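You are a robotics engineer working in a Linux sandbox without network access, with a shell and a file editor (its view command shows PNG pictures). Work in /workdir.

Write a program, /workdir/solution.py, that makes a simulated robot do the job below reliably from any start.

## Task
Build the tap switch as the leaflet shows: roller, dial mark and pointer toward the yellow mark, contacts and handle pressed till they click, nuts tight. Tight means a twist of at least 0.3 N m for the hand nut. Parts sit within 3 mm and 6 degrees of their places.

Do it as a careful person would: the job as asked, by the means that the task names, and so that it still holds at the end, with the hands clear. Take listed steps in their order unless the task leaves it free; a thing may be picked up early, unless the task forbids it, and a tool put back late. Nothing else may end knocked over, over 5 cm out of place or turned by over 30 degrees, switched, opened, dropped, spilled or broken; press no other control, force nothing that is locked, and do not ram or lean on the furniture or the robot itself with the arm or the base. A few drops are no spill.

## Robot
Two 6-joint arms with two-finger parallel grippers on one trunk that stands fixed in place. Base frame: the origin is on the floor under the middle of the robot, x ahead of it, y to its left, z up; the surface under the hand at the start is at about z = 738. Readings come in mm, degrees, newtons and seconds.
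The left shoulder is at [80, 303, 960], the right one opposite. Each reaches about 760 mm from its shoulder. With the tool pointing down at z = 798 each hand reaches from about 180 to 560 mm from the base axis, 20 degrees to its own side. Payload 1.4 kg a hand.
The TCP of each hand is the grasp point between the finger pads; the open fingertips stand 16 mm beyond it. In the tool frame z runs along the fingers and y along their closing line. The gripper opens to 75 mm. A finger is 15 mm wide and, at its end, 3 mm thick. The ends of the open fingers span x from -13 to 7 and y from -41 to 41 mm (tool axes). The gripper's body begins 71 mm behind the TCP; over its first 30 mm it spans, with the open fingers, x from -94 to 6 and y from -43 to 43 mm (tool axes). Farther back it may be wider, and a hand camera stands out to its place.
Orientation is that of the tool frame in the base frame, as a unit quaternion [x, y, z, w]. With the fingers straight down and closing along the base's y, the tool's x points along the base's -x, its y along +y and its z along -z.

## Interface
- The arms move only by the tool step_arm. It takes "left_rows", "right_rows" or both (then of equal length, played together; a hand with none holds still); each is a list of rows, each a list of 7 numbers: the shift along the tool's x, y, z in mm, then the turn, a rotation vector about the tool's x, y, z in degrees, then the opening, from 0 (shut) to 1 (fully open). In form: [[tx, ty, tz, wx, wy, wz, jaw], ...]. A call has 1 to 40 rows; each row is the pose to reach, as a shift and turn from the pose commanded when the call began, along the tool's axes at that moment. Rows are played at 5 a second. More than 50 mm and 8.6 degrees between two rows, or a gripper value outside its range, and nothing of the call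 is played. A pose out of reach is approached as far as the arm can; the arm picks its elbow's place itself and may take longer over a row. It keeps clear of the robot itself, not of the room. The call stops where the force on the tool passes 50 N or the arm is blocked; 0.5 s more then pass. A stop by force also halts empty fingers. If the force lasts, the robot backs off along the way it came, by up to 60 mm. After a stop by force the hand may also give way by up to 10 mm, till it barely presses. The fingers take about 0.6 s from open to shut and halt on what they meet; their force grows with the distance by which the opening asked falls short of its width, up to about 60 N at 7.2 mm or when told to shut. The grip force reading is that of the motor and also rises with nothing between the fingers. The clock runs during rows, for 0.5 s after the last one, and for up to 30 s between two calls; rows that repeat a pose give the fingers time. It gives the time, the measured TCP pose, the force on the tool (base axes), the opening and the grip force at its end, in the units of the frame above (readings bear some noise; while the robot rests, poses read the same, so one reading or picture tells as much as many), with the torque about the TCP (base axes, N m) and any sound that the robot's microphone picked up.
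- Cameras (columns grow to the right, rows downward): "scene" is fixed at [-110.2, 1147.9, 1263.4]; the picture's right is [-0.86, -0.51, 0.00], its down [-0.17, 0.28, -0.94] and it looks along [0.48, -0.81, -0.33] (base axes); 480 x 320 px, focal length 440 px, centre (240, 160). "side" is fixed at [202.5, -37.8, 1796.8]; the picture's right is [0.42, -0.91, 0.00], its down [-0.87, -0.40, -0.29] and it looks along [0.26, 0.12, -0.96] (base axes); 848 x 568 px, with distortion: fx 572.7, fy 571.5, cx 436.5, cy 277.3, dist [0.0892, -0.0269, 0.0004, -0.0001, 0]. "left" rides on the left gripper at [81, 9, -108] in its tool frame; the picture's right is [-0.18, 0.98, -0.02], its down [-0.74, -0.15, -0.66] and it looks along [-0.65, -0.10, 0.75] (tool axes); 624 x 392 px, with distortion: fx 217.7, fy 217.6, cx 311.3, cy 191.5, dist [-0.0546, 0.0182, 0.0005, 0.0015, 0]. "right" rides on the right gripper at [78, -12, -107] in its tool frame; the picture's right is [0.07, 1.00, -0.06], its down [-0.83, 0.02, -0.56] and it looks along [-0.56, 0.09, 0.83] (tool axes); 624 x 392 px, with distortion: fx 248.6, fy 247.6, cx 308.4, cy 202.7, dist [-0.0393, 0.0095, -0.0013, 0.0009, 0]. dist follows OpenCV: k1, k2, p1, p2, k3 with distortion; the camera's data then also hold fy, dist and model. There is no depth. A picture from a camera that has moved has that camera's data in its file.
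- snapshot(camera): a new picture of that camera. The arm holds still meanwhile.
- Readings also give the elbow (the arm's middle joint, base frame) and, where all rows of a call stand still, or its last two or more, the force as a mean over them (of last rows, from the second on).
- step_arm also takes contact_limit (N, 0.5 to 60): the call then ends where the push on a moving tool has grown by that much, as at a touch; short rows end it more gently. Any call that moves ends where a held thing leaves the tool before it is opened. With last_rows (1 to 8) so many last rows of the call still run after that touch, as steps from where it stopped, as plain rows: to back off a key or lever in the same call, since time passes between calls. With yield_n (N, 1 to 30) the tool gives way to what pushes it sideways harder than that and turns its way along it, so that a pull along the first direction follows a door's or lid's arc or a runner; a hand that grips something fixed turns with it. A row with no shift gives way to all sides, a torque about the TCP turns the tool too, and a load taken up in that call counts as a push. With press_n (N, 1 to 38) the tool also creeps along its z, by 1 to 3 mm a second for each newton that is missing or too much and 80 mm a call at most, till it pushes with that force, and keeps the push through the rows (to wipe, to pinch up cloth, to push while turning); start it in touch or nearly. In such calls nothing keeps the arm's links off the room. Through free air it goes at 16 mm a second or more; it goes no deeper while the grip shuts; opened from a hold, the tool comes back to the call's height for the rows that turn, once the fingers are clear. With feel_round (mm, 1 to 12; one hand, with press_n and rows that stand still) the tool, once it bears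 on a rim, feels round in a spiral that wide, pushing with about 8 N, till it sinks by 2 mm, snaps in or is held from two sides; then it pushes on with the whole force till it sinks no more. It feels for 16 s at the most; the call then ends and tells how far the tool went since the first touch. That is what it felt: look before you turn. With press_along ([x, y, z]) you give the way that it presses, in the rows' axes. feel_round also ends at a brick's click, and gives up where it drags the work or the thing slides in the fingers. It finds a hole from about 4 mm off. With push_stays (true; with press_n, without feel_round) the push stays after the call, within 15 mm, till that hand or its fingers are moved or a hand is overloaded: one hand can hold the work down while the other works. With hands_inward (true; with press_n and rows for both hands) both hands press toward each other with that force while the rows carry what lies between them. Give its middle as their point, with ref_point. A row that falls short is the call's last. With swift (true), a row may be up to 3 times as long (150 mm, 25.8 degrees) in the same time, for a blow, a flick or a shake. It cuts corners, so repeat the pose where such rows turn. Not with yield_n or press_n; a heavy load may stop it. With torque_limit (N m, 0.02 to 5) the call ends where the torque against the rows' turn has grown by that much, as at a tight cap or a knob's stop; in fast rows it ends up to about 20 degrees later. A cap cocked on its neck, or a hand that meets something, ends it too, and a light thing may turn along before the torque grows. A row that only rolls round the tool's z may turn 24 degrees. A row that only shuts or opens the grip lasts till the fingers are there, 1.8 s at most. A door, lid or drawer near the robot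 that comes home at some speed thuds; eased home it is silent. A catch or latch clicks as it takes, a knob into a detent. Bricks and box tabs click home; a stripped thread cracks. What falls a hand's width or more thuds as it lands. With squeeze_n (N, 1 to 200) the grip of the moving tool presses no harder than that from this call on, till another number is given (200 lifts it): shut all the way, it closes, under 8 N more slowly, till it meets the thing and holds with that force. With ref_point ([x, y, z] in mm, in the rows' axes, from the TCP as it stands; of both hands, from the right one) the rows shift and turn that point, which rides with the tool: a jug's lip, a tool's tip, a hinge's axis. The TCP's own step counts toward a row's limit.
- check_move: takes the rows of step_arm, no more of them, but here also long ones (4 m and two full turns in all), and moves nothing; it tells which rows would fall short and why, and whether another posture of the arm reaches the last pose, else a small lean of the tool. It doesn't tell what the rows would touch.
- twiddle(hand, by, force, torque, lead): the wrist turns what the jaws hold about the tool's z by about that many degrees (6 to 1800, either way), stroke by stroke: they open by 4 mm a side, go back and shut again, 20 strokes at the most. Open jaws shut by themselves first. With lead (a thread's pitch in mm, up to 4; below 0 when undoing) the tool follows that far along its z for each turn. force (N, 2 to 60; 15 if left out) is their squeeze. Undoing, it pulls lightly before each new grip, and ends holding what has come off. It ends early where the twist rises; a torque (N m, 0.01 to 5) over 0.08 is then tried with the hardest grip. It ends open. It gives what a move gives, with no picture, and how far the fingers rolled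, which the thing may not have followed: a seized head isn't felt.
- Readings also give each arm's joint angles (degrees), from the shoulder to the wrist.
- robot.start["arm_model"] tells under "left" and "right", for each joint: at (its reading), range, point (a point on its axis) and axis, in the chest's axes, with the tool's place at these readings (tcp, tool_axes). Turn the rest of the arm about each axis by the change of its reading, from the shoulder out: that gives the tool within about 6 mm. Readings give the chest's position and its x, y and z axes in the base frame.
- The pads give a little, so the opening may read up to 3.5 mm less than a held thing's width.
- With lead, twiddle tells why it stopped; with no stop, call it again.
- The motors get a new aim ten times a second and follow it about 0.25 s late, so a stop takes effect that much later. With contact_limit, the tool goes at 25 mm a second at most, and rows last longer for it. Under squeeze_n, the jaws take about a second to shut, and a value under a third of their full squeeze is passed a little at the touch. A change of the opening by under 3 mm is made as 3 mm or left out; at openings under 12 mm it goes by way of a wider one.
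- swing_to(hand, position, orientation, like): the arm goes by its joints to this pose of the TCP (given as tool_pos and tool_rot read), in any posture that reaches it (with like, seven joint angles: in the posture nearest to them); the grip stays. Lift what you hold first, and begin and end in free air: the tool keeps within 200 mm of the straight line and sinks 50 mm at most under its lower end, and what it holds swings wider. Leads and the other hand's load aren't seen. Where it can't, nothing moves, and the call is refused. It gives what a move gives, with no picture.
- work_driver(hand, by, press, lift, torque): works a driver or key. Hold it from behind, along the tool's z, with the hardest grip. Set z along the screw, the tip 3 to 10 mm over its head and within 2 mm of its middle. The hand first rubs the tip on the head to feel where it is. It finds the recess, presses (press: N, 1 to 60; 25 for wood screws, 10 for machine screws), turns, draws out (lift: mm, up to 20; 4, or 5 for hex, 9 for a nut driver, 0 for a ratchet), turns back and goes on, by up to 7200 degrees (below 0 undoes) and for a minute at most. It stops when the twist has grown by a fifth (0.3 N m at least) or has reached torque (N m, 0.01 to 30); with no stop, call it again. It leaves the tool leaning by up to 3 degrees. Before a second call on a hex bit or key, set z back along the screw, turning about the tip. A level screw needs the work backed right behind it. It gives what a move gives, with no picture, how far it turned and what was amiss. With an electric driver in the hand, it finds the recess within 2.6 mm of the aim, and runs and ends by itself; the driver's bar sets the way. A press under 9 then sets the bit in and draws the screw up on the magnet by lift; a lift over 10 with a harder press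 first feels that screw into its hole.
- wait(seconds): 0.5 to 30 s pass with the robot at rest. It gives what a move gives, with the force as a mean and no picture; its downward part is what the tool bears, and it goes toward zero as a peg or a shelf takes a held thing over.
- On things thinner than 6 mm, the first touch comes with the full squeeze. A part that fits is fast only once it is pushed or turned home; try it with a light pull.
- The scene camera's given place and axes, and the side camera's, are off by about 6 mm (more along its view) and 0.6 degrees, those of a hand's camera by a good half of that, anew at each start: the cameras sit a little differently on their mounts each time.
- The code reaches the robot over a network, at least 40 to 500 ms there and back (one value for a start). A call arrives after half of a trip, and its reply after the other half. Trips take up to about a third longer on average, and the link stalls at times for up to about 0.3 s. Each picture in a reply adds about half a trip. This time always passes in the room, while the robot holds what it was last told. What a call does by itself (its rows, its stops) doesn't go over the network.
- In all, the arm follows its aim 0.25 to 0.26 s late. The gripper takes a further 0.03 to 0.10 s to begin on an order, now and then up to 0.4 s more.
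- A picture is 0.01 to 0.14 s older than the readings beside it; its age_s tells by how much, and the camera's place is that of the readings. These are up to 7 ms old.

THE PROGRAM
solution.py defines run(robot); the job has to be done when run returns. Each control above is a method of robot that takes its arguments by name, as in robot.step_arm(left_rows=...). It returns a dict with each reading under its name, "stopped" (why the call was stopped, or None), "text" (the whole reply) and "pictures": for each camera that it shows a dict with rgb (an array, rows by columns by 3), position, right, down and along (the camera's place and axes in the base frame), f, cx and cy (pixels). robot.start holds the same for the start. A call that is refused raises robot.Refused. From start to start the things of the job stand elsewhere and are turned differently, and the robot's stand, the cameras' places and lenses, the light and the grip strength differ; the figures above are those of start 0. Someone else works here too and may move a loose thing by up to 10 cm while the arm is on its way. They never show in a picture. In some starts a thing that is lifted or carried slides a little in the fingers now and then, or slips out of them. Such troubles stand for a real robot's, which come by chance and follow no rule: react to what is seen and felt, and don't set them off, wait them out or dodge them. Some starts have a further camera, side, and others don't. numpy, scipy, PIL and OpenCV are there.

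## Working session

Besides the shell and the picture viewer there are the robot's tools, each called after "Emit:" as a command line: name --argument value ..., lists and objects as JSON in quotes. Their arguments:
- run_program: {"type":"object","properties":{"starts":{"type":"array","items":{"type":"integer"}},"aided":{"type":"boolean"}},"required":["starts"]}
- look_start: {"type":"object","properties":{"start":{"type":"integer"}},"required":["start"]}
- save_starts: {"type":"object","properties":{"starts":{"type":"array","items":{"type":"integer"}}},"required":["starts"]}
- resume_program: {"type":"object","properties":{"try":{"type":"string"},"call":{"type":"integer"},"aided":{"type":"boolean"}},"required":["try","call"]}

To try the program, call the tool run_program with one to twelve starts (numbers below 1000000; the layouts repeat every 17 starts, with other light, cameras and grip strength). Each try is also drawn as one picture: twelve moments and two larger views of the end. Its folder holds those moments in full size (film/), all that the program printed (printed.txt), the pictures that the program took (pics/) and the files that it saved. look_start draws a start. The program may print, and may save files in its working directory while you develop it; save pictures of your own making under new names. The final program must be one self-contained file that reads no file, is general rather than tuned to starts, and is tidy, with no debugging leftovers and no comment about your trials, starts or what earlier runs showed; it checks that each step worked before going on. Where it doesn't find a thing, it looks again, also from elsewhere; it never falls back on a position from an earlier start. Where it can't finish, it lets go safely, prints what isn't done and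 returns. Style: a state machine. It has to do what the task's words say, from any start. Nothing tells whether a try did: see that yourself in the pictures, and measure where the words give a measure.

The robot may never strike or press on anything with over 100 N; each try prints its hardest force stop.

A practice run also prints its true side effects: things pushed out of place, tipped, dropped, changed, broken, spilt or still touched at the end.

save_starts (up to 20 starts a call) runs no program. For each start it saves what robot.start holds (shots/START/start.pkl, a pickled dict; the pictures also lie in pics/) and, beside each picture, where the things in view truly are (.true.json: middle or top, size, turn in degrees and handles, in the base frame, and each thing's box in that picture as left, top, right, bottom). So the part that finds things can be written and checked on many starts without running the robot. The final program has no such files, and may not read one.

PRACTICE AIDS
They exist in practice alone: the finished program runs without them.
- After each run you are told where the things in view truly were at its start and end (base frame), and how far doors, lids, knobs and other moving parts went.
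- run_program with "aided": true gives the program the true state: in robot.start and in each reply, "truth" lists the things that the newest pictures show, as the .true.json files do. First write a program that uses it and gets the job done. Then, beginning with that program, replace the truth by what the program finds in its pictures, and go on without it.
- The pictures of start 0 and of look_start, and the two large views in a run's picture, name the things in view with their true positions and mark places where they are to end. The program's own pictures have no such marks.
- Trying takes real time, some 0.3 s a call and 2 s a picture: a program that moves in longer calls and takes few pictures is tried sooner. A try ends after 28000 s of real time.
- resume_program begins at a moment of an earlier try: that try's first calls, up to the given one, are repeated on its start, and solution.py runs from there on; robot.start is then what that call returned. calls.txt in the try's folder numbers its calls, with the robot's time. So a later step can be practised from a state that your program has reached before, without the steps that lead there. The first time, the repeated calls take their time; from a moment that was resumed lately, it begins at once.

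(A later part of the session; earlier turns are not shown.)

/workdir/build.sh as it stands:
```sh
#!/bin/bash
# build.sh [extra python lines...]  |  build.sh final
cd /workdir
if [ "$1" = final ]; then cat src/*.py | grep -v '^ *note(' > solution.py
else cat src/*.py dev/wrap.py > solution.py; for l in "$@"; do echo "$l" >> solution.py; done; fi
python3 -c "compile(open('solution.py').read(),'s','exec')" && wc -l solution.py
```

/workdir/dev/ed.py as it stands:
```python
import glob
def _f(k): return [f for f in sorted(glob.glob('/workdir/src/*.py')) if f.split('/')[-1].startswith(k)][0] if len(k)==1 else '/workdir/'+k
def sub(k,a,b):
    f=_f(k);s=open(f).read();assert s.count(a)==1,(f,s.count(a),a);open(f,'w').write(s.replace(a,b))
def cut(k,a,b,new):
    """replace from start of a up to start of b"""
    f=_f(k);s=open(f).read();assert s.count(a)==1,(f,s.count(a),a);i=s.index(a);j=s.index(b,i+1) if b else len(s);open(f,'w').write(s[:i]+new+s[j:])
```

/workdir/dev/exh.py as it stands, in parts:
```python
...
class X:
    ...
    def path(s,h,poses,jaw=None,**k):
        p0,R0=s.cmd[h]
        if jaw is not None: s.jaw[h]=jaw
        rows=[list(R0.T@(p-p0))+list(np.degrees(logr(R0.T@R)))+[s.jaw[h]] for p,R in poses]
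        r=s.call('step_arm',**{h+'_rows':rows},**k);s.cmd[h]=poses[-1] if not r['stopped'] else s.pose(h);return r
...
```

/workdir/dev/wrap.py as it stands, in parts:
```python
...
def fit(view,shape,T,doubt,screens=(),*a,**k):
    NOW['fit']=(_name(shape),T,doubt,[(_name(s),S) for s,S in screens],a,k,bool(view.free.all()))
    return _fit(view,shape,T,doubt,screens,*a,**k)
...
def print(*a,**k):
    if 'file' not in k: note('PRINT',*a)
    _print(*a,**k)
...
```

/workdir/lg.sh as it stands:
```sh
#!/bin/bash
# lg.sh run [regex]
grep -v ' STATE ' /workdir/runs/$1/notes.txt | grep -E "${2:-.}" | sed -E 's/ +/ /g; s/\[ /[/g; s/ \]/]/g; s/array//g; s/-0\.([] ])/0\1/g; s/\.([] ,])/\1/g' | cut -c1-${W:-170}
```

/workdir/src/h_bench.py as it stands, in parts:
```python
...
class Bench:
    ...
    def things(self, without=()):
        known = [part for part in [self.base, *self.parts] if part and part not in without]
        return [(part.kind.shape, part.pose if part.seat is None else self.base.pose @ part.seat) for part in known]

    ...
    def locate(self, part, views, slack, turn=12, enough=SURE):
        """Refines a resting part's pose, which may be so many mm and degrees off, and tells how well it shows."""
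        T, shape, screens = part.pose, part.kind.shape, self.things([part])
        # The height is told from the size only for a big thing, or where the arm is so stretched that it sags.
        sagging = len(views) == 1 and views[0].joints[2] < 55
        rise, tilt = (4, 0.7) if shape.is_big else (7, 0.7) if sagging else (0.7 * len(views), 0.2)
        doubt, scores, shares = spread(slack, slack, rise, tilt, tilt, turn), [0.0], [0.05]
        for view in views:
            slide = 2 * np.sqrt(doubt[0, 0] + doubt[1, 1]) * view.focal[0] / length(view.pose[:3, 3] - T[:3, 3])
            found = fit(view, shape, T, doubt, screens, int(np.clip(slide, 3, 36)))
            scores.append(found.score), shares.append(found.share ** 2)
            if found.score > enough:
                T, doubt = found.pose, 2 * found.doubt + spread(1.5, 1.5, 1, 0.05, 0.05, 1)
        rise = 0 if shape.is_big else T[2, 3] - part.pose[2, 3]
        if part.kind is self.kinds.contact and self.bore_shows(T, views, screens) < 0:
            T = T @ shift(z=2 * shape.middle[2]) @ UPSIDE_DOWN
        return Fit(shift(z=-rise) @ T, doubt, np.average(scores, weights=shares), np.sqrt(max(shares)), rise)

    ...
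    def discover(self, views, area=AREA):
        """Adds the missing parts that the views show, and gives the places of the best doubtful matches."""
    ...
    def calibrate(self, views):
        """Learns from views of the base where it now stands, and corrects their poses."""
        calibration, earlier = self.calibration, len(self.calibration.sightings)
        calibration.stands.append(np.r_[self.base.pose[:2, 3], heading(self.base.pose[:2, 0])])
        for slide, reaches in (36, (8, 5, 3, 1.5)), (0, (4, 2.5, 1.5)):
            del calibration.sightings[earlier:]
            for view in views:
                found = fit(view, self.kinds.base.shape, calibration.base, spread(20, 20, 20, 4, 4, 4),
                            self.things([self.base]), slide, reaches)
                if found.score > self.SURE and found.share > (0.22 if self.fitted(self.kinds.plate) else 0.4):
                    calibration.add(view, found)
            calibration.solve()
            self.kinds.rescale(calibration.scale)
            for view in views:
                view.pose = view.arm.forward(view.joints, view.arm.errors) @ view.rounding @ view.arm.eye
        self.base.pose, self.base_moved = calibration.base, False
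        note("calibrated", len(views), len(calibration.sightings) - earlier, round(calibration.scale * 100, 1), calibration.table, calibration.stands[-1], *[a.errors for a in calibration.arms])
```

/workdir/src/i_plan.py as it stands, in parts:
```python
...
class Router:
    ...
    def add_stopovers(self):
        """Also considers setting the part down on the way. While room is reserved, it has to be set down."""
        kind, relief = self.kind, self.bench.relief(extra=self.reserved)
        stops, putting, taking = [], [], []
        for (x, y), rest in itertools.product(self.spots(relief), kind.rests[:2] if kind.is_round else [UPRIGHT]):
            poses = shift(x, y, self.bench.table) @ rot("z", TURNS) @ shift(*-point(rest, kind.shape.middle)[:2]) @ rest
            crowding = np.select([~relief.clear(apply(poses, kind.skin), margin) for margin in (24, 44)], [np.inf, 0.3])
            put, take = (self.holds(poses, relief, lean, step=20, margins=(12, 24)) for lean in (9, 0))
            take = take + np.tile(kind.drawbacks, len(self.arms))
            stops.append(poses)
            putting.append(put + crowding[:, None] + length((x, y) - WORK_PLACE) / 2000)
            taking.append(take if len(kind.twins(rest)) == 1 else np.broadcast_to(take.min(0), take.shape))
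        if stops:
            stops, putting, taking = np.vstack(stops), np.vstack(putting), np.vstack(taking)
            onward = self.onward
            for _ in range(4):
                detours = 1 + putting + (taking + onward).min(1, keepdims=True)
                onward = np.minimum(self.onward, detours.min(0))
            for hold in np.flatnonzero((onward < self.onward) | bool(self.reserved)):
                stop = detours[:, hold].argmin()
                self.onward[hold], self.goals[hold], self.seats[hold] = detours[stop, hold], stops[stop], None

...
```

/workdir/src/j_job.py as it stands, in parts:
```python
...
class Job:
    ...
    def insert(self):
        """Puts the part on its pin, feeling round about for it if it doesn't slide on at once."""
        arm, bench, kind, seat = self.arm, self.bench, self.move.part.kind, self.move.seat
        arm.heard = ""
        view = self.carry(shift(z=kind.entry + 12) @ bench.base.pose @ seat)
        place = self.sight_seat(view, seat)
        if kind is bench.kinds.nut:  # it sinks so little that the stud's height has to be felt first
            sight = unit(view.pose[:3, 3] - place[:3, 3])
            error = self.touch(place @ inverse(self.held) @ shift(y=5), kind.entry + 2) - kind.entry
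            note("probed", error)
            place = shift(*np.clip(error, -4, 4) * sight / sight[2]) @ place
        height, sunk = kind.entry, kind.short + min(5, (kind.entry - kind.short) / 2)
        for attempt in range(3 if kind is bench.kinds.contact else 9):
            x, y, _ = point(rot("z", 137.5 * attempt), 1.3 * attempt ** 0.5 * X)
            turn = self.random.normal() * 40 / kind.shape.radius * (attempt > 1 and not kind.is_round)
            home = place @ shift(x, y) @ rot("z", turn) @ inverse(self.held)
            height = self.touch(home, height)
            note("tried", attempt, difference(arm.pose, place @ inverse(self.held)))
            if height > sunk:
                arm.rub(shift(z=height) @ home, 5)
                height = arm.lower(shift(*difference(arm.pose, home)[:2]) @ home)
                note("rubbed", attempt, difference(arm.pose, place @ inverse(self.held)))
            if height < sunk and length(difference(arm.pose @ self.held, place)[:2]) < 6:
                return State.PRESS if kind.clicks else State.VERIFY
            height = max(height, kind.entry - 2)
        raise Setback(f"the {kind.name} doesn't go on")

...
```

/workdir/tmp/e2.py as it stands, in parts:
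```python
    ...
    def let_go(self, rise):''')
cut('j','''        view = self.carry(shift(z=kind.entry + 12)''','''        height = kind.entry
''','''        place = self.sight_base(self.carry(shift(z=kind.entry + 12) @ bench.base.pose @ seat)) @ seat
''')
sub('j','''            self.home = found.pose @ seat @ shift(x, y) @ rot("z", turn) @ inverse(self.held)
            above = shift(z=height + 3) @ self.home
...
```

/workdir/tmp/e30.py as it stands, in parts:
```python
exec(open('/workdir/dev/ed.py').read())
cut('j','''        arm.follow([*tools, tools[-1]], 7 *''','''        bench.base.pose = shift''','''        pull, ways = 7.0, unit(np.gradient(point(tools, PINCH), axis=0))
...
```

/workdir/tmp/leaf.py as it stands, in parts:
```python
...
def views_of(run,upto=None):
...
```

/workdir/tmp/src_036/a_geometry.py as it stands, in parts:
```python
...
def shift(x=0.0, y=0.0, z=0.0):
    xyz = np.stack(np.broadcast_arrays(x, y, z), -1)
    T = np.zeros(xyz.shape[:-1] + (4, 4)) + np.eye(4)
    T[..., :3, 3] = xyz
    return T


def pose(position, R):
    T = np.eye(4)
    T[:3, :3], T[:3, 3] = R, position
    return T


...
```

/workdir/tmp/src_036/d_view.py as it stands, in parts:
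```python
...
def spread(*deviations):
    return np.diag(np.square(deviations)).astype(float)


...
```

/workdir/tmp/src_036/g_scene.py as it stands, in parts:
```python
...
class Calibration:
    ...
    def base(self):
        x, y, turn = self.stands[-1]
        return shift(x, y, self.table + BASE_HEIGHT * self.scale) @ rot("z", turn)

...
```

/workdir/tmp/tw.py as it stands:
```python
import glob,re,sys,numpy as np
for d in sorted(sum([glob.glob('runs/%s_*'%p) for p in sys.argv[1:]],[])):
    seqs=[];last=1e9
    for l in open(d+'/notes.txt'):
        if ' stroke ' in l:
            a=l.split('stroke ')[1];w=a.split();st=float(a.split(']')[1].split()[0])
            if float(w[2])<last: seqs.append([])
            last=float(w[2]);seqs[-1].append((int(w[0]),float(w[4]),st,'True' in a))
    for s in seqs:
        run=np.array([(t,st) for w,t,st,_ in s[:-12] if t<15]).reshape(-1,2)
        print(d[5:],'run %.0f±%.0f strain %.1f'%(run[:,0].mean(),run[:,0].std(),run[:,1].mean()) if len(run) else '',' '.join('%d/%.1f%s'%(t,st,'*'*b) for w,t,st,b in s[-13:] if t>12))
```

View /workdir/tmp/a.png

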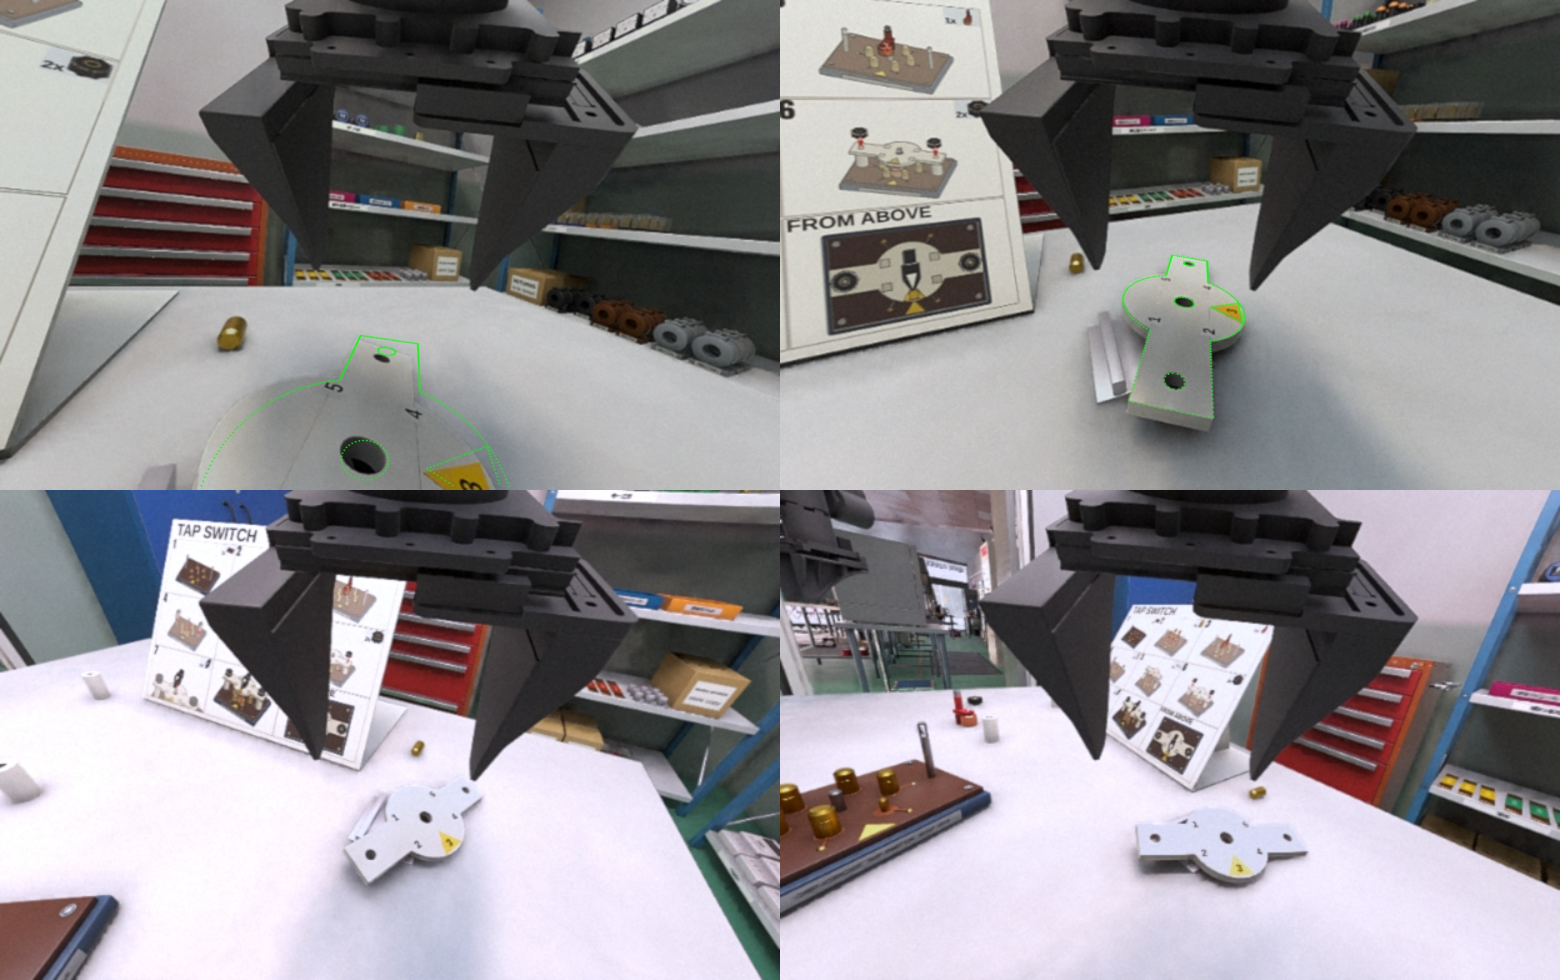

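```bash
cd /workdir && cat > /tmp/e5.py <<'EOF'
import sys;sys.path.insert(0,'/workdir/dev')
from ed import *
sub('h','''            scores.append(found.score), shares''','''            if shape.is_big and found.score < self.EXACT:  # it may lie aslant on something
                aslant = fit(view, shape, found.pose, doubt + spread(2, 2, 2, 6, 6, 0), screens, 4)
                found = aslant if aslant.score > max(found.score + 0.12, self.SURE) else found
            scores.append(found.score), shares''')
sub('h','''        calibration, earlier = self.calibration, len(self.calibration.sightings)
''','''        calibration, earlier, table = self.calibration, len(self.calibration.sightings), self.table
''')
sub('h','''        self.base.pose, self.base_moved = calibration.base, False
''','''        self.base.pose, self.base_moved = calibration.base, False
        for part in self.loose:
            part.pose = shift(z=self.table - table) @ part.pose
''')
sub('i','''        kind, relief = self.kind, self.bench.relief(extra=self.reserved)
''','''        heightened = [(shape, shift(z=12) @ T) for shape, T in self.bench.things()]  # there is room to keep well clear
        kind, relief = self.kind, self.bench.relief(extra=[*self.reserved, *heightened])
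''')
EOF
python3 /tmp/e5.py; cat > tmp/c2.py <<'EOF'
import sys,time;sys.path.insert(0,'tmp')
from leaf import *
import reach
reach.note=lambda *a,**k: print(*a) if a[0]=='dial plate' else 0
job,vs=views_of('038_start136',520);V={v.k:v for v in vs};B=job.bench
for ks in ((283,285),(283,285,287),[k for k in V if 288<k<=312]):
    B.parts=[p for p in B.parts if p.kind is not B.kinds.plate];t=time.time()
    B.discover([V[k] for k in ks]);P=[p for p in B.parts if p.kind is B.kinds.plate]
    if P:
        print(P[0].pose[:3,2]*57,round(time.time()-t,1))
        for k in (383,417,487,518):
            f=B.locate(P[0],[V[k]],8,enough=B.LIKELY);print('  ',k,round(f.score,2),f.pose[:3,3],f.pose[:2,2]*57)
EOF
python3 tmp/c2.py | sed -E 's/np.float64|array//g; s/ +/ /g'
```

```text
dial plate [((1.0), ([ 640., -230., 752.]), (1.0))]
[ 0.3 -11.8 55.8] 0.5
 383 0.53 [ 640.8 -227.9 752.5] [ -0.3 -11.8]
 417 0.53 [ 640.8 -229.1 752.9] [ -0.3 -11.8]
 487 0.53 [ 641. -229.5 752.8] [ -0.3 -11.8]
 518 0.77 [ 639.6 -230.9 753.2] [ -0.4 -12.1]
dial plate [((0.96), ([ 641., -229., 752.]), (1.0))]
[ 0.1 -11.5 55.8] 0.5
 383 0.53 [ 640.8 -227.9 752.5] [ -0.3 -11.8]
 417 0.53 [ 640.8 -229.1 752.9] [ -0.3 -11.8]
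 487 0.53 [ 641. -229.5 752.7] [ -0.3 -11.8]
 518 0.78 [ 639.7 -230.9 753.2] [ -0.4 -12.1]
dial plate [((0.88), ([ 639., -229., 752.]), (1.0)), ((0.45), ([732., -61., 753.]), (1.0)), ((0.35), ([725., 66., 753.]), (1.0))]
[ -0.3 -12.3 55.7] 5.6
 383 0.54 [ 640.8 -227.9 752.5] [ -0.3 -11.9]
 417 0.54 [ 640.8 -229.1 753. ] [ -0.3 -11.9]
 487 0.53 [ 640.9 -229.5 752.8] [ -0.3 -11.8]
 518 0.77 [ 639.6 -230.9 753.2] [ -0.4 -12.2]
```

```bash
cd /workdir && python3 tmp/tw.py 036 | cut -c1-200; W=130 ./lg.sh 036_start105 'rotor|tried [1-8]|rubbed|PRINT' | head -40; grep -n -B6 -A3 "doesn't go on" runs/036_start105/notes.txt | head -0; n=$(grep -n "tried 1" runs/036_start105/notes.txt | head -1 | cut -d: -f1); sed -n "$((n-14)),$((n))p" runs/036_start105/notes.txt | sed -E 's/ +/ /g' | cut -c1-130
```

```text
036_start103 run 2±3 strain 0.5 21/1.9 24/1.8 35/1.9 38/2.3 38/2.7 45/2.9 57/3.2 55/4.1 67/4.6
036_start103 run 4±3 strain 0.2 18/0.8 18/0.7 29/1.3 27/1.5 53/2.0 42/2.8 39/2.7 52/3.5 61/4.3
036_start105 run 3±2 strain 0.6 27/3.1 37/3.9 36/4.2 51/4.6 55/4.6 50/4.9 58/5.1 77/5.3
036_start105 run 4±1 strain 1.3 27/3.0 34/3.7 44/4.3 54/4.7 59/4.7 62/5.6
036_start106 run 2±4 strain 0.3 35/2.8 43/4.0 48/4.0 58/4.3 65/4.8
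036_start106 run 3±2 strain 0.1 34/3.2 44/3.9 52/4.0 57/4.7 58/4.6 76/5.1
036_start107 run 3±3 strain 0.4 31/3.2 44/3.9 47/4.4 53/4.5 54/4.5 41/4.0 31/2.9 19/2.7 22/3.1 42/3.8 42/4.1
036_start107 run 4±4 strain 0.4 33/2.9 46/3.5 43/4.0 51/4.2 49/4.2 44/3.8 39/3.1 25/2.5 22/2.8 40/3.7 43/4.1
036_start108 run 4±2 strain 0.3 32/3.5 38/4.0 45/4.4 53/4.6 60/4.8
036_start108 run 2±8 strain 0.9 40/2.8 41/3.5 49/4.1 66/3.4
036_start110 run 5±2 strain 0.3 38/3.2 40/3.4 30/3.4 29/3.1 58/3.8 45/3.9 45/4.2 57/4.5 49/4.2 38/4.0 31/3.3
036_start110 run 4±2 strain 0.4 27/3.1 38/4.0 45/4.2 55/4.5 48/4.2 39/3.9 34/3.3 31/3.1 18/2.7 40/3.7 44/4.1
036_start133 run 2±2 strain 0.5 31/2.8 35/3.7 57/3.7 47/4.2 42/3.7 29/2.9 31/2.9 36/3.3 48/3.8 54/4.0 53/3.8
036_start133 run 4±4 strain 0.2 33/2.8 47/3.4 46/3.9 54/4.3 48/4.3 55/3.4 28/2.6 22/2.6 32/2.7 46/3.8 49/3.8
036_start135 run 2±0 strain 0.3 31/3.1 46/4.2 56/4.6 68/5.3
036_start135 run 1±3 strain 0.3 37/2.7 55/3.7 56/4.3 64/4.7
43 94s rotor [(1.03, ([469, 416, 731]), 1.0)]
117 293s refresh rotor 67.4 100.0 [1.4 8.2 0 0 0 -0.2]
341 827s left rotor Move 0.3 66.9 100.0 [467.6 411.3 731.5] [-2.2 -8 0 0 0.1 -1.7] [ov60]
355 865s rubbed 0 [-0.3 0 5.7 0.2 -0.1 -0.1]
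359 871s tried 1 [0.9 0.6 6 0.2 0.1 0]
361 881s rubbed 1 [-0.3 -0.4 5.7 0.3 0.2 0.2]
366 888s tried 2 [-0.1 0.6 5.9 0 0 0.7]
368 898s rubbed 2 [-0.9 0.4 5.6 -0.3 -0.2 0.6]
373 905s tried 3 [-0.9 -0.8 5.8 0.5 0.1 -1.6]
375 915s rubbed 3 [0.5 0.1 5.7 0.5 0 -1.2]
381 923s tried 4 [1.5 1.3 6 -0.2 0.3 0]
383 933s rubbed 4 [0.5 0.2 5.7 0.2 0.1 -0.1]
390 943s tried 5 [-1.7 -0.5 5.4 -0.1 -0.3 1.2]
392 952s rubbed 5 [0.2 0.3 5.6 0.2 -0.2 1.4]
398 960s tried 6 [1 0.2 5.8 0.3 0.1 0.9]
400 970s rubbed 6 [0.5 0 5.5 0.7 -0.2 0.5]
404 976s tried 7 [0.8 1.7 5.6 -0.2 0 0.5]
406 986s rubbed 7 [-0.2 0.7 5.3 0 -0.4 0.4]
412 994s tried 8 [-1.3 -0.9 5.9 0.7 -0.3 0.9]
414 1004s rubbed 8 [0.5 -0.1 5.4 0.5 -0.2 1.2]
414 1004s PRINT INSERT: the rotor doesn't go on
423 1026s cling rotor 16.0 100.0 72.6 [ov64]
425 1033s left rotor Move 0.3 61.3 100.0 [466.4 411.4 731.5] [-0.4 0.8 0 -0.1 0 -2.8] [ov65]
438 1058s cling rotor 12.6 83.0 56.8 [ov68]
438 1058s seated rotor 62.4 68.3 [0.2 -0.2 -0.5 0 -0.1 0.3] [ov69]
341 827s STATE PICK_UP
342 830s down [ 0.9 1.5 0.2 -0. -0.1 0.3]
343 832s gripped 10.8 11.6 [-0.1 0. -0.8 -0. 0.1 -0.1]
343 832s STATE INSERT
346 845s in hand 66.1 65.8 80.2 [ 1.3 0.2 0.2 -0.2 -0.4 -0.2] 10.8 [ov61]
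346 845s base 82.4 47.9 [ 1. -0.3 -0.7 -0.1 -0.3 -0.2] [ov62]
351 852s lower 16.6 [-0.3 0.5 14.5 0.1 0.3 -0. ]
352 854s lower 3.5 [-0. 0.1 6.2 0.2 0.3 -0. ]
353 855s lower -3 [-0.1 0.1 5.8 0.2 0.4 -0. ]
353 855s tried 0 [-0.1 0.1 5.8 0.2 0.4 -0. ]
355 865s lower -3 [ 0.2 0.1 5.7 0.2 -0.1 -0.1]
355 865s rubbed 0 [-0.3 0. 5.7 0.2 -0.1 -0.1]
358 869s lower 13.5 [-0.9 0.4 11.3 0.2 0.1 -0. ]
359 871s lower 0.3 [-0.3 0.8 6. 0.2 0.1 -0. ]
359 871s tried 1 [ 0.9 0.6 6. 0.2 0.1 -0. ]
```

```bash
cd /workdir && n=$(grep -n "PRINT TIGHTEN" runs/036_start103/notes.txt | head -1 | cut -d: -f1); sed -n "$((n-8)),$((n+8))p" runs/036_start103/notes.txt | sed -E 's/ +/ /g' | cut -c1-130; grep "out of reach" runs/036_start103/texts.txt runs/036_start135/texts.txt | cut -c1-420; grep -c stroke runs/036_start103/notes.txt; W=110 ./lg.sh 036_start103 'stroke' | sed -n '20,34p'
```

```text
547 1101s cling hand nut 10.4 84.1 80.5 [ov104]
547 1101s seated hand nut 83.1 100.0 [-0.1 0.1 4.5 -0. 0.1 0.1] [ov105]
547 1101s STATE PLAN
547 1101s STATE TIGHTEN
549 1104s base 84.1 25.4 [ 1.6 -0.9 -1.6 0.1 -0.1 -0.2] [ov106]
550 1106s hold 1.6 [ -0.4 -0.4 -0.8 404.1 54.5 786.6]
553 1114s holding [-1.7 1. 2.1 0.7 0.2 -0.3]
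555 1118s held [-1.7 1. 2.2 0.7 0.2 -0.3]
558 1125s PRINT TIGHTEN: the right arm fell short of its aim
558 1125s STATE RECOVER
561 1128s STATE PLAN
561 1128s STATE TIGHTEN
564 1138s base 80.5 43.4 [-0.1 -0.9 -1.2 0. 0.3 0.1] [ov107]
565 1140s hold 1.7 [ -0.2 0.5 -0.8 411.8 -46.1 786.6]
568 1148s holding [-1.3 -1.5 0.7 -0.7 0.9 -0. ]
570 1155s stroke 0 235 225 26.4 2.0 [ 0.9 0.9 -2.7 0.3 -0.4 0.1] 0.2 False 
574 1171s stroke 0 235 450 26.4 4.0 [ 0.4 0.8 -0.1 0.4 -0.2 0.4] 0.4 False 
runs/036_start103/texts.txt:555 1118.1 step_arm {'right_rows': 30, 'torque_limit': 0.4} [262.1, -3.1, 849.5] 26.6 [-1.1, -0.7, 0.0]  right hand out of reach, approached as far as the arm can: row 12 (row 12: the arm would meet the other arm; short by 0.0 mm and 7.0 degrees) {'right hand out of reach, approached as far as the arm can': 'row 12 (row 12: the arm would meet the other arm; short by 0.0 mm and 7.0 degrees)
runs/036_start135/texts.txt:137 301.0 step_arm {'left_rows': 3} [249.7, -8.7, 806.8] 7.8 [11.8, 11.4, -9.2]  left hand out of reach, approached as far as the arm can: row 3 (row 3: the arm would meet the robot's body; short by 5.0 mm and 1.0 degrees) {'left hand out of reach, approached as far as the arm can': "row 3 (row 3: the arm would meet the robot's body; short by 5.0 mm and 1.0 degrees)"}
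84
655 1403s stroke 0 80 45 26.6 5.0 [-0.1 0.1 0 0 0 0.2] 0.3 False 
659 1410s stroke 0 80 90 26.6 4.0 [-1 0.2 -1 0.4 0.2 0.3] 0.5 False 
663 1416s stroke 0 80 135 26.6 -1.0 [-0.4 0.6 1 0.1 0.3 0.2] 0.2 False 
667 1422s stroke 0 80 180 26.6 11.0 [-0.6 -0.1 -1 0.4 0.5 0.2] 0.3 False 
671 1429s stroke 0 80 225 26.6 -1.0 [0.1 -0.4 -0.6 0 0 0.5] 0.6 False 
675 1435s stroke 0 80 270 26.6 3.0 [-0.9 -0.1 -1.8 0.1 0.2 0.5] 0.7 False 
679 1442s stroke 0 80 315 26.6 4.0 [-0.3 0.1 -0.4 -0.1 0 0.2] 0.2 False 
683 1448s stroke 0 80 360 26.6 0.0 [-0.8 0.2 -0.7 0.2 0 0.2] 0.4 False 
687 1454s stroke 0 80 405 26.6 2.0 [-1.3 0.7 -0.4 0.1 0.4 0.5] 0.6 False 
691 1461s stroke 0 80 450 26.7 5.0 [-0.2 0.4 0.2 0.1 0.2 0.2] 0.2 False 
695 1467s stroke 0 80 495 26.7 2.0 [-0.5 0.2 -1 0 0.2 0.5] 0.6 False 
699 1474s stroke 0 80 540 26.7 5.0 [-0.5 0.1 0.4 -0.1 0.1 0.3] 0.4 False 
703 1480s stroke 0 80 585 26.7 7.0 [-0.4 0 -2 0.4 0.4 0] 0.2 False 
707 1486s stroke 0 80 630 26.7 4.0 [-1.2 0.9 -0.4 0.4 0.3 0.3] 0.4 False 
711 1493s stroke 0 80 675 26.7 5.0 [-0.3 0.2 0 0.1 0.2 0.3] 0.3 False 
```

```bash
cd /workdir && python3 - <<'EOF'
import sys;sys.path.insert(0,'/workdir/dev')
from ed import *
sub('j','''        height, sunk = kind.entry, kind.short + min(5, (kind.entry - kind.short) / 2)
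        for attempt in range(3 if kind is bench.kinds.contact else 9):
''','''        height = kind.entry
        for attempt in range(3 if kind is bench.kinds.contact else 9):
            sunk = kind.short + min(5 + attempt / 2, (kind.entry - kind.short) / 2)
''')
EOF
./build.sh; du -sh runs; df -h . | tail -1
```

```text
2029 solution.py
8.3G	runs
/dev/vda        252G   10G   72G  13% /
```

Emit:
run_program --starts '[153,121,109,111,112,113,114,115,117,127]'

```text
start 153: the program ran to its end; ended at 1320 s after 599 calls; force stops 0; side effects: none; picture: runs/039_start153/film.png
truly, at the start (base frame, mm): tap switch base middle [348.0, 56.0, 788.0], turned -5.0 degrees; rotor middle [444.0, 317.0, 774.0], turned 35.0 degrees; spacer middle [474.0, 206.0, 762.0], turned 33.0 degrees; spacer middle [651.0, 394.0, 762.0], turned -96.0 degrees; dial plate middle [620.0, -209.0, 757.0], turned -87.0 degrees; fixed contact middle [512.0, 30.0, 746.0], turned -24.0 degrees; fixed contact middle [593.0, 98.0, 746.0], turned 93.0 degrees; fixed contact middle [496.0, 265.0, 746.0], turned 99.0 degrees; fixed contact middle [761.0, -179.0, 746.0], turned 177.0 degrees; fixed contact middle [378.0, 303.0, 746.0], turned -84.0 degrees; fixed contact middle [445.0, 252.0, 746.0], turned 118.0 degrees; hand nut middle [316.0, -211.0, 748.0], turned -130.0 degrees; hand nut middle [478.0, 472.0, 748.0], turned 45.0 degrees; pointer handle middle [410.0, -286.0, 751.0], turned -3.0 degrees
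truly, at the end (base frame, mm): tap switch base middle [306.0, 8.0, 788.0], turned 31.0 degrees; rotor middle [313.0, -4.0, 803.0], turned 31.0 degrees; spacer middle [238.0, -34.0, 791.0], turned 21.0 degrees; spacer middle [374.0, 49.0, 791.0], turned 101.0 degrees; dial plate middle [306.0, 7.0, 819.0], turned 31.0 degrees; fixed contact middle [307.0, -31.0, 780.0], turned -28.0 degrees; fixed contact middle [339.0, 28.0, 780.0], turned -115.0 degrees; fixed contact middle [273.0, -12.0, 780.0], turned 19.0 degrees; fixed contact middle [340.0, -11.0, 780.0], turned -167.0 degrees; fixed contact middle [272.0, 26.0, 780.0], turned 78.0 degrees; fixed contact middle [305.0, 46.0, 780.0], turned 38.0 degrees; hand nut middle [238.0, -33.0, 833.0], turned -73.0 degrees; hand nut middle [374.0, 49.0, 833.0], turned -49.0 degrees; pointer handle middle [305.0, 9.0, 839.0], turned 31.0 degrees

start 121: the program ran to its end; ended at 1449 s after 604 calls; force stops 0; side effects: none; picture: runs/039_start121/film.png
truly, at the start (base frame, mm): tap switch base middle [539.0, -63.0, 781.0], turned -109.0 degrees; rotor middle [412.0, 217.0, 768.0], turned 58.0 degrees; spacer middle [405.0, 97.0, 757.0], turned 156.0 degrees; spacer middle [528.0, 157.0, 757.0], turned -156.0 degrees; dial plate middle [590.0, -295.0, 752.0], turned -91.0 degrees; fixed contact middle [414.0, 12.0, 741.0], turned 16.0 degrees; fixed contact middle [610.0, 87.0, 741.0], turned -142.0 degrees; fixed contact middle [451.0, 260.0, 741.0], turned 106.0 degrees; fixed contact middle [523.0, 280.0, 741.0], turned -122.0 degrees; fixed contact middle [565.0, 216.0, 741.0], turned 92.0 degrees; fixed contact middle [462.0, 374.0, 741.0], turned 152.0 degrees; hand nut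 middle [395.0, 279.0, 744.0], turned -36.0 degrees; hand nut middle [378.0, -65.0, 744.0], turned 3.0 degrees; pointer handle middle [410.0, -292.0, 747.0], turned 130.0 degrees
truly, at the end (base frame, mm): tap switch base middle [337.0, -9.0, 781.0], turned 144.0 degrees; rotor middle [344.0, 1.0, 796.0], turned 144.0 degrees; spacer middle [277.0, 34.0, 784.0], turned 157.0 degrees; spacer middle [398.0, -54.0, 784.0], turned -31.0 degrees; dial plate middle [338.0, -10.0, 810.0], turned 143.0 degrees; fixed contact middle [308.0, 12.0, 774.0], turned 176.0 degrees; fixed contact middle [366.0, -31.0, 774.0], turned 50.0 degrees; fixed contact middle [341.0, 27.0, 774.0], turned 52.0 degrees; fixed contact middle [333.0, -46.0, 774.0], turned 102.0 degrees; fixed contact middle [370.0, 5.0, 774.0], turned 47.0 degrees; fixed contact middle [304.0, -24.0, 774.0], turned 140.0 degrees; hand nut middle [277.0, 35.0, 823.0], turned 34.0 degrees; hand nut middle [397.0, -54.0, 823.0], turned -12.0 degrees; pointer handle middle [336.0, -11.0, 830.0], turned 144.0 degrees
TOW: the right hand lost its hold

start 109: the program ran to its end; ended at 1311 s after 595 calls; force stops 0; side effects: none; picture: runs/039_start109/film.png
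truly, at the start (base frame, mm): tap switch base middle [523.0, 70.0, 780.0], turned -93.0 degrees; rotor middle [297.0, -148.0, 768.0], turned 171.0 degrees; spacer middle [674.0, 47.0, 757.0], turned -128.0 degrees; spacer middle [628.0, 160.0, 757.0], turned 116.0 degrees; dial plate middle [591.0, -239.0, 753.0], turned -100.0 degrees; fixed contact middle [514.0, -131.0, 742.0], turned -102.0 degrees; fixed contact middle [493.0, 247.0, 742.0], turned -164.0 degrees; fixed contact middle [358.0, -319.0, 742.0], turned 76.0 degrees; fixed contact middle [611.0, -46.0, 742.0], turned 174.0 degrees; fixed contact middle [642.0, 379.0, 742.0], turned -122.0 degrees; fixed contact middle [412.0, -114.0, 742.0], turned 161.0 degrees; hand nut middle [538.0, 381.0, 744.0], turned 0.0 degrees; hand nut middle [332.0, -19.0, 744.0], turned 118.0 degrees; pointer handle middle [485.0, -297.0, 747.0], turned -9.0 degrees
truly, at the end (base frame, mm): tap switch base middle [330.0, -3.0, 780.0], turned 20.0 degrees; rotor middle [334.0, -15.0, 795.0], turned 20.0 degrees; spacer middle [399.0, 21.0, 783.0], turned 136.0 degrees; spacer middle [261.0, -28.0, 783.0], turned 98.0 degrees; dial plate middle [331.0, -4.0, 809.0], turned 20.0 degrees; fixed contact middle [297.0, -15.0, 773.0], turned 39.0 degrees; fixed contact middle [303.0, 20.0, 773.0], turned 75.0 degrees; fixed contact middle [324.0, -38.0, 773.0], turned -43.0 degrees; fixed contact middle [364.0, 9.0, 773.0], turned -127.0 degrees; fixed contact middle [357.0, -26.0, 773.0], turned -130.0 degrees; fixed contact middle [336.0, 32.0, 773.0], turned -133.0 degrees; hand nut middle [399.0, 22.0, 822.0], turned 5.0 degrees; hand nut middle [261.0, -28.0, 822.0], turned -123.0 degrees; pointer handle middle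 [329.0, -1.0, 828.0], turned 20.0 degrees

start 111: the program ran to its end; ended at 1221 s after 560 calls; force stops 0; side effects: none; picture: runs/039_start111/film.png
truly, at the start (base frame, mm): tap switch base middle [506.0, -113.0, 776.0], turned -71.0 degrees; rotor middle [586.0, 245.0, 764.0], turned -88.0 degrees; spacer middle [556.0, 120.0, 753.0], turned -117.0 degrees; spacer middle [352.0, -152.0, 753.0], turned 92.0 degrees; dial plate middle [569.0, -343.0, 750.0], turned -102.0 degrees; fixed contact middle [338.0, 77.0, 739.0], turned -83.0 degrees; fixed contact middle [400.0, 43.0, 739.0], turned 133.0 degrees; fixed contact middle [478.0, 116.0, 739.0], turned -24.0 degrees; fixed contact middle [482.0, -393.0, 739.0], turned -163.0 degrees; fixed contact middle [439.0, 256.0, 739.0], turned 111.0 degrees; fixed contact middle [572.0, 171.0, 739.0], turned -138.0 degrees; hand nut middle [314.0, -45.0, 741.0], turned 59.0 degrees; hand nut middle [406.0, -356.0, 741.0], turned 64.0 degrees; pointer handle middle [621.0, -117.0, 744.0], turned 164.0 degrees
truly, at the end (base frame, mm): tap switch base middle [342.0, -3.0, 776.0], turned -13.0 degrees; rotor middle [340.0, -15.0, 790.0], turned -14.0 degrees; spacer middle [412.0, -20.0, 779.0], turned -141.0 degrees; spacer middle [273.0, 14.0, 779.0], turned 96.0 degrees; dial plate middle [343.0, -4.0, 804.0], turned -13.0 degrees; fixed contact middle [319.0, -28.0, 770.0], turned 163.0 degrees; fixed contact middle [332.0, 30.0, 770.0], turned 81.0 degrees; fixed contact middle [366.0, 22.0, 770.0], turned -116.0 degrees; fixed contact middle [352.0, -37.0, 770.0], turned -2.0 degrees; fixed contact middle [309.0, 5.0, 770.0], turned 59.0 degrees; fixed contact middle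 [376.0, -11.0, 770.0], turned 47.0 degrees; hand nut middle [273.0, 13.0, 817.0], turned -169.0 degrees; hand nut middle [412.0, -20.0, 817.0], turned -163.0 degrees; pointer handle middle [343.0, -2.0, 823.0], turned -13.0 degrees

start 112: the program ran to its end; ended at 1593 s after 693 calls; force stops 0; side effects: none; picture: runs/039_start112/film.png
truly, at the start (base frame, mm): tap switch base middle [652.0, -41.0, 793.0], turned -103.0 degrees; rotor middle [582.0, 204.0, 779.0], turned 9.0 degrees; spacer middle [444.0, -332.0, 767.0], turned -2.0 degrees; spacer middle [491.0, 209.0, 767.0], turned -126.0 degrees; dial plate middle [702.0, -303.0, 762.0], turned -77.0 degrees; fixed contact middle [490.0, -106.0, 751.0], turned -25.0 degrees; fixed contact middle [435.0, -180.0, 751.0], turned 19.0 degrees; fixed contact middle [616.0, 162.0, 751.0], turned 113.0 degrees; fixed contact middle [719.0, 131.0, 751.0], turned -155.0 degrees; fixed contact middle [396.0, -391.0, 751.0], turned -94.0 degrees; fixed contact middle [540.0, 28.0, 751.0], turned 173.0 degrees; hand nut middle [463.0, 95.0, 753.0], turned -34.0 degrees; hand nut middle [479.0, 257.0, 753.0], turned -141.0 degrees; pointer handle middle [567.0, -341.0, 756.0], turned 65.0 degrees
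truly, at the end (base frame, mm): tap switch base middle [346.0, 9.0, 793.0], turned 156.0 degrees; rotor middle [351.0, 21.0, 808.0], turned 155.0 degrees; spacer middle [418.0, -24.0, 796.0], turned -178.0 degrees; spacer middle [273.0, 42.0, 796.0], turned 0.0 degrees; dial plate middle [345.0, 9.0, 824.0], turned 155.0 degrees; fixed contact middle [311.0, 25.0, 785.0], turned 171.0 degrees; fixed contact middle [314.0, -13.0, 785.0], turned 2.0 degrees; fixed contact middle [381.0, -7.0, 785.0], turned -146.0 degrees; fixed contact middle [377.0, 31.0, 785.0], turned 23.0 degrees; fixed contact middle [350.0, -30.0, 785.0], turned 99.0 degrees; fixed contact middle [342.0, 48.0, 785.0], turned 79.0 degrees; hand nut middle [273.0, 42.0, 838.0], turned 103.0 degrees; hand nut middle [418.0, -24.0, 838.0], turned 150.0 degrees; pointer handle middle [344.0, 7.0, 844.0], turned 156.0 degrees
TOW: the right hand lost its hold
TOW: the left hand lost its hold
TOW: the right arm fell short of its aim

start 113: the program ran to its end; ended at 1611 s after 640 calls; force stops 0; side effects: none; picture: runs/039_start113/film.png
truly, at the start (base frame, mm): tap switch base middle [404.0, -116.0, 781.0], turned -4.0 degrees; rotor middle [563.0, 29.0, 768.0], turned -110.0 degrees; spacer middle [407.0, 170.0, 756.0], turned 95.0 degrees; spacer middle [590.0, 115.0, 756.0], turned 161.0 degrees; dial plate middle [640.0, -328.0, 750.0], turned -89.0 degrees; fixed contact middle [384.0, -291.0, 740.0], turned 42.0 degrees; fixed contact middle [535.0, 202.0, 740.0], turned -23.0 degrees; fixed contact middle [390.0, 221.0, 740.0], turned -168.0 degrees; fixed contact middle [584.0, -107.0, 740.0], turned -17.0 degrees; fixed contact middle [380.0,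 -395.0, 740.0], turned 48.0 degrees; fixed contact middle [625.0, -28.0, 740.0], turned -151.0 degrees; hand nut middle [408.0, 99.0, 742.0], turned -44.0 degrees; hand nut middle [561.0, 76.0, 742.0], turned -157.0 degrees; pointer handle middle [526.0, -286.0, 745.0], turned 25.0 degrees
truly, at the end (base frame, mm): tap switch base middle [297.0, -4.0, 781.0], turned -85.0 degrees; rotor middle [283.0, -4.0, 797.0], turned -86.0 degrees; spacer middle [290.0, 75.0, 784.0], turned -127.0 degrees; spacer middle [303.0, -82.0, 784.0], turned -167.0 degrees; dial plate middle [297.0, -3.0, 812.0], turned -85.0 degrees; fixed contact middle [300.0, -42.0, 774.0], turned 58.0 degrees; fixed contact middle [331.0, -20.0, 774.0], turned 145.0 degrees; fixed contact middle [293.0, 35.0, 774.0], turned 39.0 degrees; fixed contact middle [328.0, 18.0, 774.0], turned -34.0 degrees; fixed contact middle [262.0, 13.0, 774.0], turned 63.0 degrees; fixed contact middle [265.0, -25.0, 774.0], turned 6.0 degrees; hand nut middle [290.0, 75.0, 826.0], turned 89.0 degrees; hand nut middle [303.0, -82.0, 826.0], turned 153.0 degrees; pointer handle middle [299.0, -3.0, 833.0], turned -85.0 degrees
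TOW: the left hand lost its hold
INSERT: the right hand lost its hold

start 114: the program ran to its end; ended at 1822 s after 698 calls; force stops 0; side effects: none; picture: runs/039_start114/film.png
truly, at the start (base frame, mm): tap switch base middle [547.0, -1.0, 796.0], turned -115.0 degrees; rotor middle [447.0, -216.0, 783.0], turned 177.0 degrees; spacer middle [279.0, 177.0, 771.0], turned -1.0 degrees; spacer middle [565.0, 257.0, 771.0], turned -18.0 degrees; dial plate middle [614.0, -222.0, 766.0], turned -89.0 degrees; fixed contact middle [322.0, 354.0, 755.0], turned 28.0 degrees; fixed contact middle [555.0, 369.0, 755.0], turned -150.0 degrees; fixed contact middle [363.0, -293.0, 755.0], turned 83.0 degrees; fixed contact middle [385.0, 19.0, 755.0], turned -117.0 degrees; fixed contact middle [320.0, 23.0, 755.0], turned 74.0 degrees; fixed contact middle [396.0, 124.0, 755.0], turned -49.0 degrees; hand nut middle [548.0, 216.0, 757.0], turned 62.0 degrees; hand nut middle [517.0, -160.0, 757.0], turned 138.0 degrees; pointer handle middle [531.0, -406.0, 760.0], turned 50.0 degrees
truly, at the end (base frame, mm): tap switch base middle [318.0, 0.0, 796.0], turned 151.0 degrees; rotor middle [324.0, 12.0, 811.0], turned 152.0 degrees; spacer middle [250.0, 38.0, 799.0], turned 179.0 degrees; spacer middle [385.0, -39.0, 799.0], turned 157.0 degrees; dial plate middle [317.0, 0.0, 826.0], turned 151.0 degrees; fixed contact middle [351.0, -19.0, 789.0], turned 49.0 degrees; fixed contact middle [285.0, 18.0, 789.0], turned -10.0 degrees; fixed contact middle [350.0, 19.0, 789.0], turned -105.0 degrees; fixed contact middle [318.0, -38.0, 789.0], turned 110.0 degrees; fixed contact middle [317.0, 38.0, 789.0], turned -98.0 degrees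; fixed contact middle [285.0, -20.0, 789.0], turned 64.0 degrees; hand nut middle [386.0, -38.0, 840.0], turned 84.0 degrees; hand nut middle [250.0, 38.0, 840.0], turned -151.0 degrees; pointer handle middle [316.0, -2.0, 847.0], turned 151.0 degrees
TOW: the left hand lost its hold
TOW: the right hand lost its hold

start 115: the program ran to its end; ended at 1495 s after 698 calls; force stops 0; side effects: none; picture: runs/039_start115/film.png
truly, at the start (base frame, mm): tap switch base middle [522.0, 26.0, 785.0], turned -93.0 degrees; rotor middle [323.0, 88.0, 773.0], turned 167.0 degrees; spacer middle [298.0, 5.0, 763.0], turned 46.0 degrees; spacer middle [509.0, 249.0, 763.0], turned -28.0 degrees; dial plate middle [587.0, -213.0, 760.0], turned -92.0 degrees; fixed contact middle [495.0, -332.0, 749.0], turned -12.0 degrees; fixed contact middle [472.0, -125.0, 749.0], turned -5.0 degrees; fixed contact middle [616.0, 95.0, 749.0], turned 87.0 degrees; fixed contact middle [326.0, 173.0, 749.0], turned -88.0 degrees; fixed contact middle [418.0, -349.0, 749.0], turned 5.0 degrees; fixed contact middle [538.0, 414.0, 749.0], turned 113.0 degrees; hand nut middle [436.0, 239.0, 751.0], turned -85.0 degrees; hand nut middle [630.0, 303.0, 751.0], turned 109.0 degrees; pointer handle middle [624.0, 169.0, 753.0], turned 94.0 degrees
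truly, at the end (base frame, mm): tap switch base middle [332.0, 4.0, 785.0], turned 4.0 degrees; rotor middle [333.0, -8.0, 798.0], turned 4.0 degrees; spacer middle [264.0, 0.0, 788.0], turned 28.0 degrees; spacer middle [401.0, 7.0, 788.0], turned 111.0 degrees; dial plate middle [333.0, 3.0, 812.0], turned 3.0 degrees; fixed contact middle [317.0, -26.0, 778.0], turned -45.0 degrees; fixed contact middle [347.0, 34.0, 778.0], turned 68.0 degrees; fixed contact middle [366.0, 6.0, 778.0], turned 161.0 degrees; fixed contact middle [314.0, 32.0, 778.0], turned 49.0 degrees; fixed contact middle [351.0, -24.0, 778.0], turned 91.0 degrees; fixed contact middle [299.0, 2.0, 778.0], turned 38.0 degrees; hand nut middle [264.0, -1.0, 824.0], turned 139.0 degrees; hand nut middle [401.0, 8.0, 824.0], turned -91.0 degrees; pointer handle middle [332.0, 6.0, 830.0], turned 4.0 degrees
INSERT: the contact doesn't sit right in the fingers
INSERT: the handle doesn't go on

start 117: the program ran to its end; ended at 1585 s after 639 calls; force stops 0; side effects: none; picture: runs/039_start117/film.png
truly, at the start (base frame, mm): tap switch base middle [567.0, -27.0, 790.0], turned 51.0 degrees; rotor middle [451.0, 252.0, 778.0], turned -140.0 degrees; spacer middle [360.0, 90.0, 767.0], turned -174.0 degrees; spacer middle [459.0, -308.0, 767.0], turned 111.0 degrees; dial plate middle [632.0, -251.0, 763.0], turned -87.0 degrees; fixed contact middle [513.0, 177.0, 752.0], turned -87.0 degrees; fixed contact middle [353.0, 44.0, 752.0], turned 142.0 degrees; fixed contact middle [539.0, -257.0, 752.0], turned -59.0 degrees; fixed contact middle [581.0, 223.0, 752.0], turned 107.0 degrees; fixed contact middle [398.0, 197.0, 752.0], turned -43.0 degrees;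 fixed contact middle [732.0, 330.0, 752.0], turned -143.0 degrees; hand nut middle [555.0, 265.0, 754.0], turned -175.0 degrees; hand nut middle [641.0, 254.0, 754.0], turned 106.0 degrees; pointer handle middle [440.0, -186.0, 757.0], turned 23.0 degrees
truly, at the end (base frame, mm): tap switch base middle [344.0, 10.0, 790.0], turned -19.0 degrees; rotor middle [340.0, -3.0, 804.0], turned -19.0 degrees; spacer middle [276.0, 33.0, 793.0], turned 21.0 degrees; spacer middle [412.0, -14.0, 793.0], turned 99.0 degrees; dial plate middle [345.0, 8.0, 818.0], turned -20.0 degrees; fixed contact middle [318.0, -13.0, 783.0], turned 12.0 degrees; fixed contact middle [311.0, 21.0, 783.0], turned -143.0 degrees; fixed contact middle [351.0, -25.0, 783.0], turned 80.0 degrees; fixed contact middle [338.0, 44.0, 783.0], turned 40.0 degrees; fixed contact middle [371.0, 32.0, 783.0], turned -58.0 degrees; fixed contact middle [377.0, -2.0, 783.0], turned 66.0 degrees; hand nut middle [277.0, 33.0, 830.0], turned -25.0 degrees; hand nut middle [412.0, -14.0, 830.0], turned -39.0 degrees; pointer handle middle [345.0, 11.0, 836.0], turned -19.0 degrees
PICK_UP: the fingers missed the contact

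start 127: the program ran to its end; ended at 1246 s after 578 calls; force stops 0; side effects: none; picture: runs/039_start127/film.png
truly, at the start (base frame, mm): tap switch base middle [551.0, 75.0, 782.0], turned -74.0 degrees; rotor middle [443.0, 299.0, 771.0], turned 127.0 degrees; spacer middle [351.0, 31.0, 760.0], turned 36.0 degrees; spacer middle [508.0, 510.0, 760.0], turned -125.0 degrees; dial plate middle [604.0, -147.0, 757.0], turned -104.0 degrees; fixed contact middle [455.0, 467.0, 746.0], turned 36.0 degrees; fixed contact middle [461.0, -69.0, 746.0], turned 106.0 degrees; fixed contact middle [385.0, 174.0, 746.0], turned -174.0 degrees; fixed contact middle [439.0, 376.0, 746.0], turned -55.0 degrees; fixed contact middle [383.0, -204.0, 746.0], turned 93.0 degrees; fixed contact middle [596.0, 290.0, 746.0], turned 75.0 degrees; hand nut middle [466.0, 405.0, 748.0], turned 178.0 degrees; hand nut middle [511.0, 401.0, 748.0], turned -95.0 degrees; pointer handle middle [744.0, -101.0, 751.0], turned -152.0 degrees
truly, at the end (base frame, mm): tap switch base middle [324.0, 8.0, 782.0], turned -138.0 degrees; rotor middle [315.0, 17.0, 796.0], turned -138.0 degrees; spacer middle [375.0, 53.0, 785.0], turned 81.0 degrees; spacer middle [272.0, -38.0, 785.0], turned 146.0 degrees; dial plate middle [324.0, 7.0, 809.0], turned -138.0 degrees; fixed contact middle [349.0, 30.0, 776.0], turned -104.0 degrees; fixed contact middle [356.0, -3.0, 776.0], turned -165.0 degrees; fixed contact middle [299.0, -15.0, 776.0], turned -43.0 degrees; fixed contact middle [317.0, 41.0, 776.0], turned 42.0 degrees; fixed contact middle [331.0, -25.0, 776.0], turned -48.0 degrees; fixed contact middle [292.0, 18.0, 776.0], turned -75.0 degrees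; hand nut middle [375.0, 54.0, 821.0], turned -50.0 degrees; hand nut middle [272.0, -38.0, 821.0], turned -50.0 degrees; pointer handle middle [325.0, 6.0, 827.0], turned -138.0 degrees
PICK_UP: the fingers missed the contact
```

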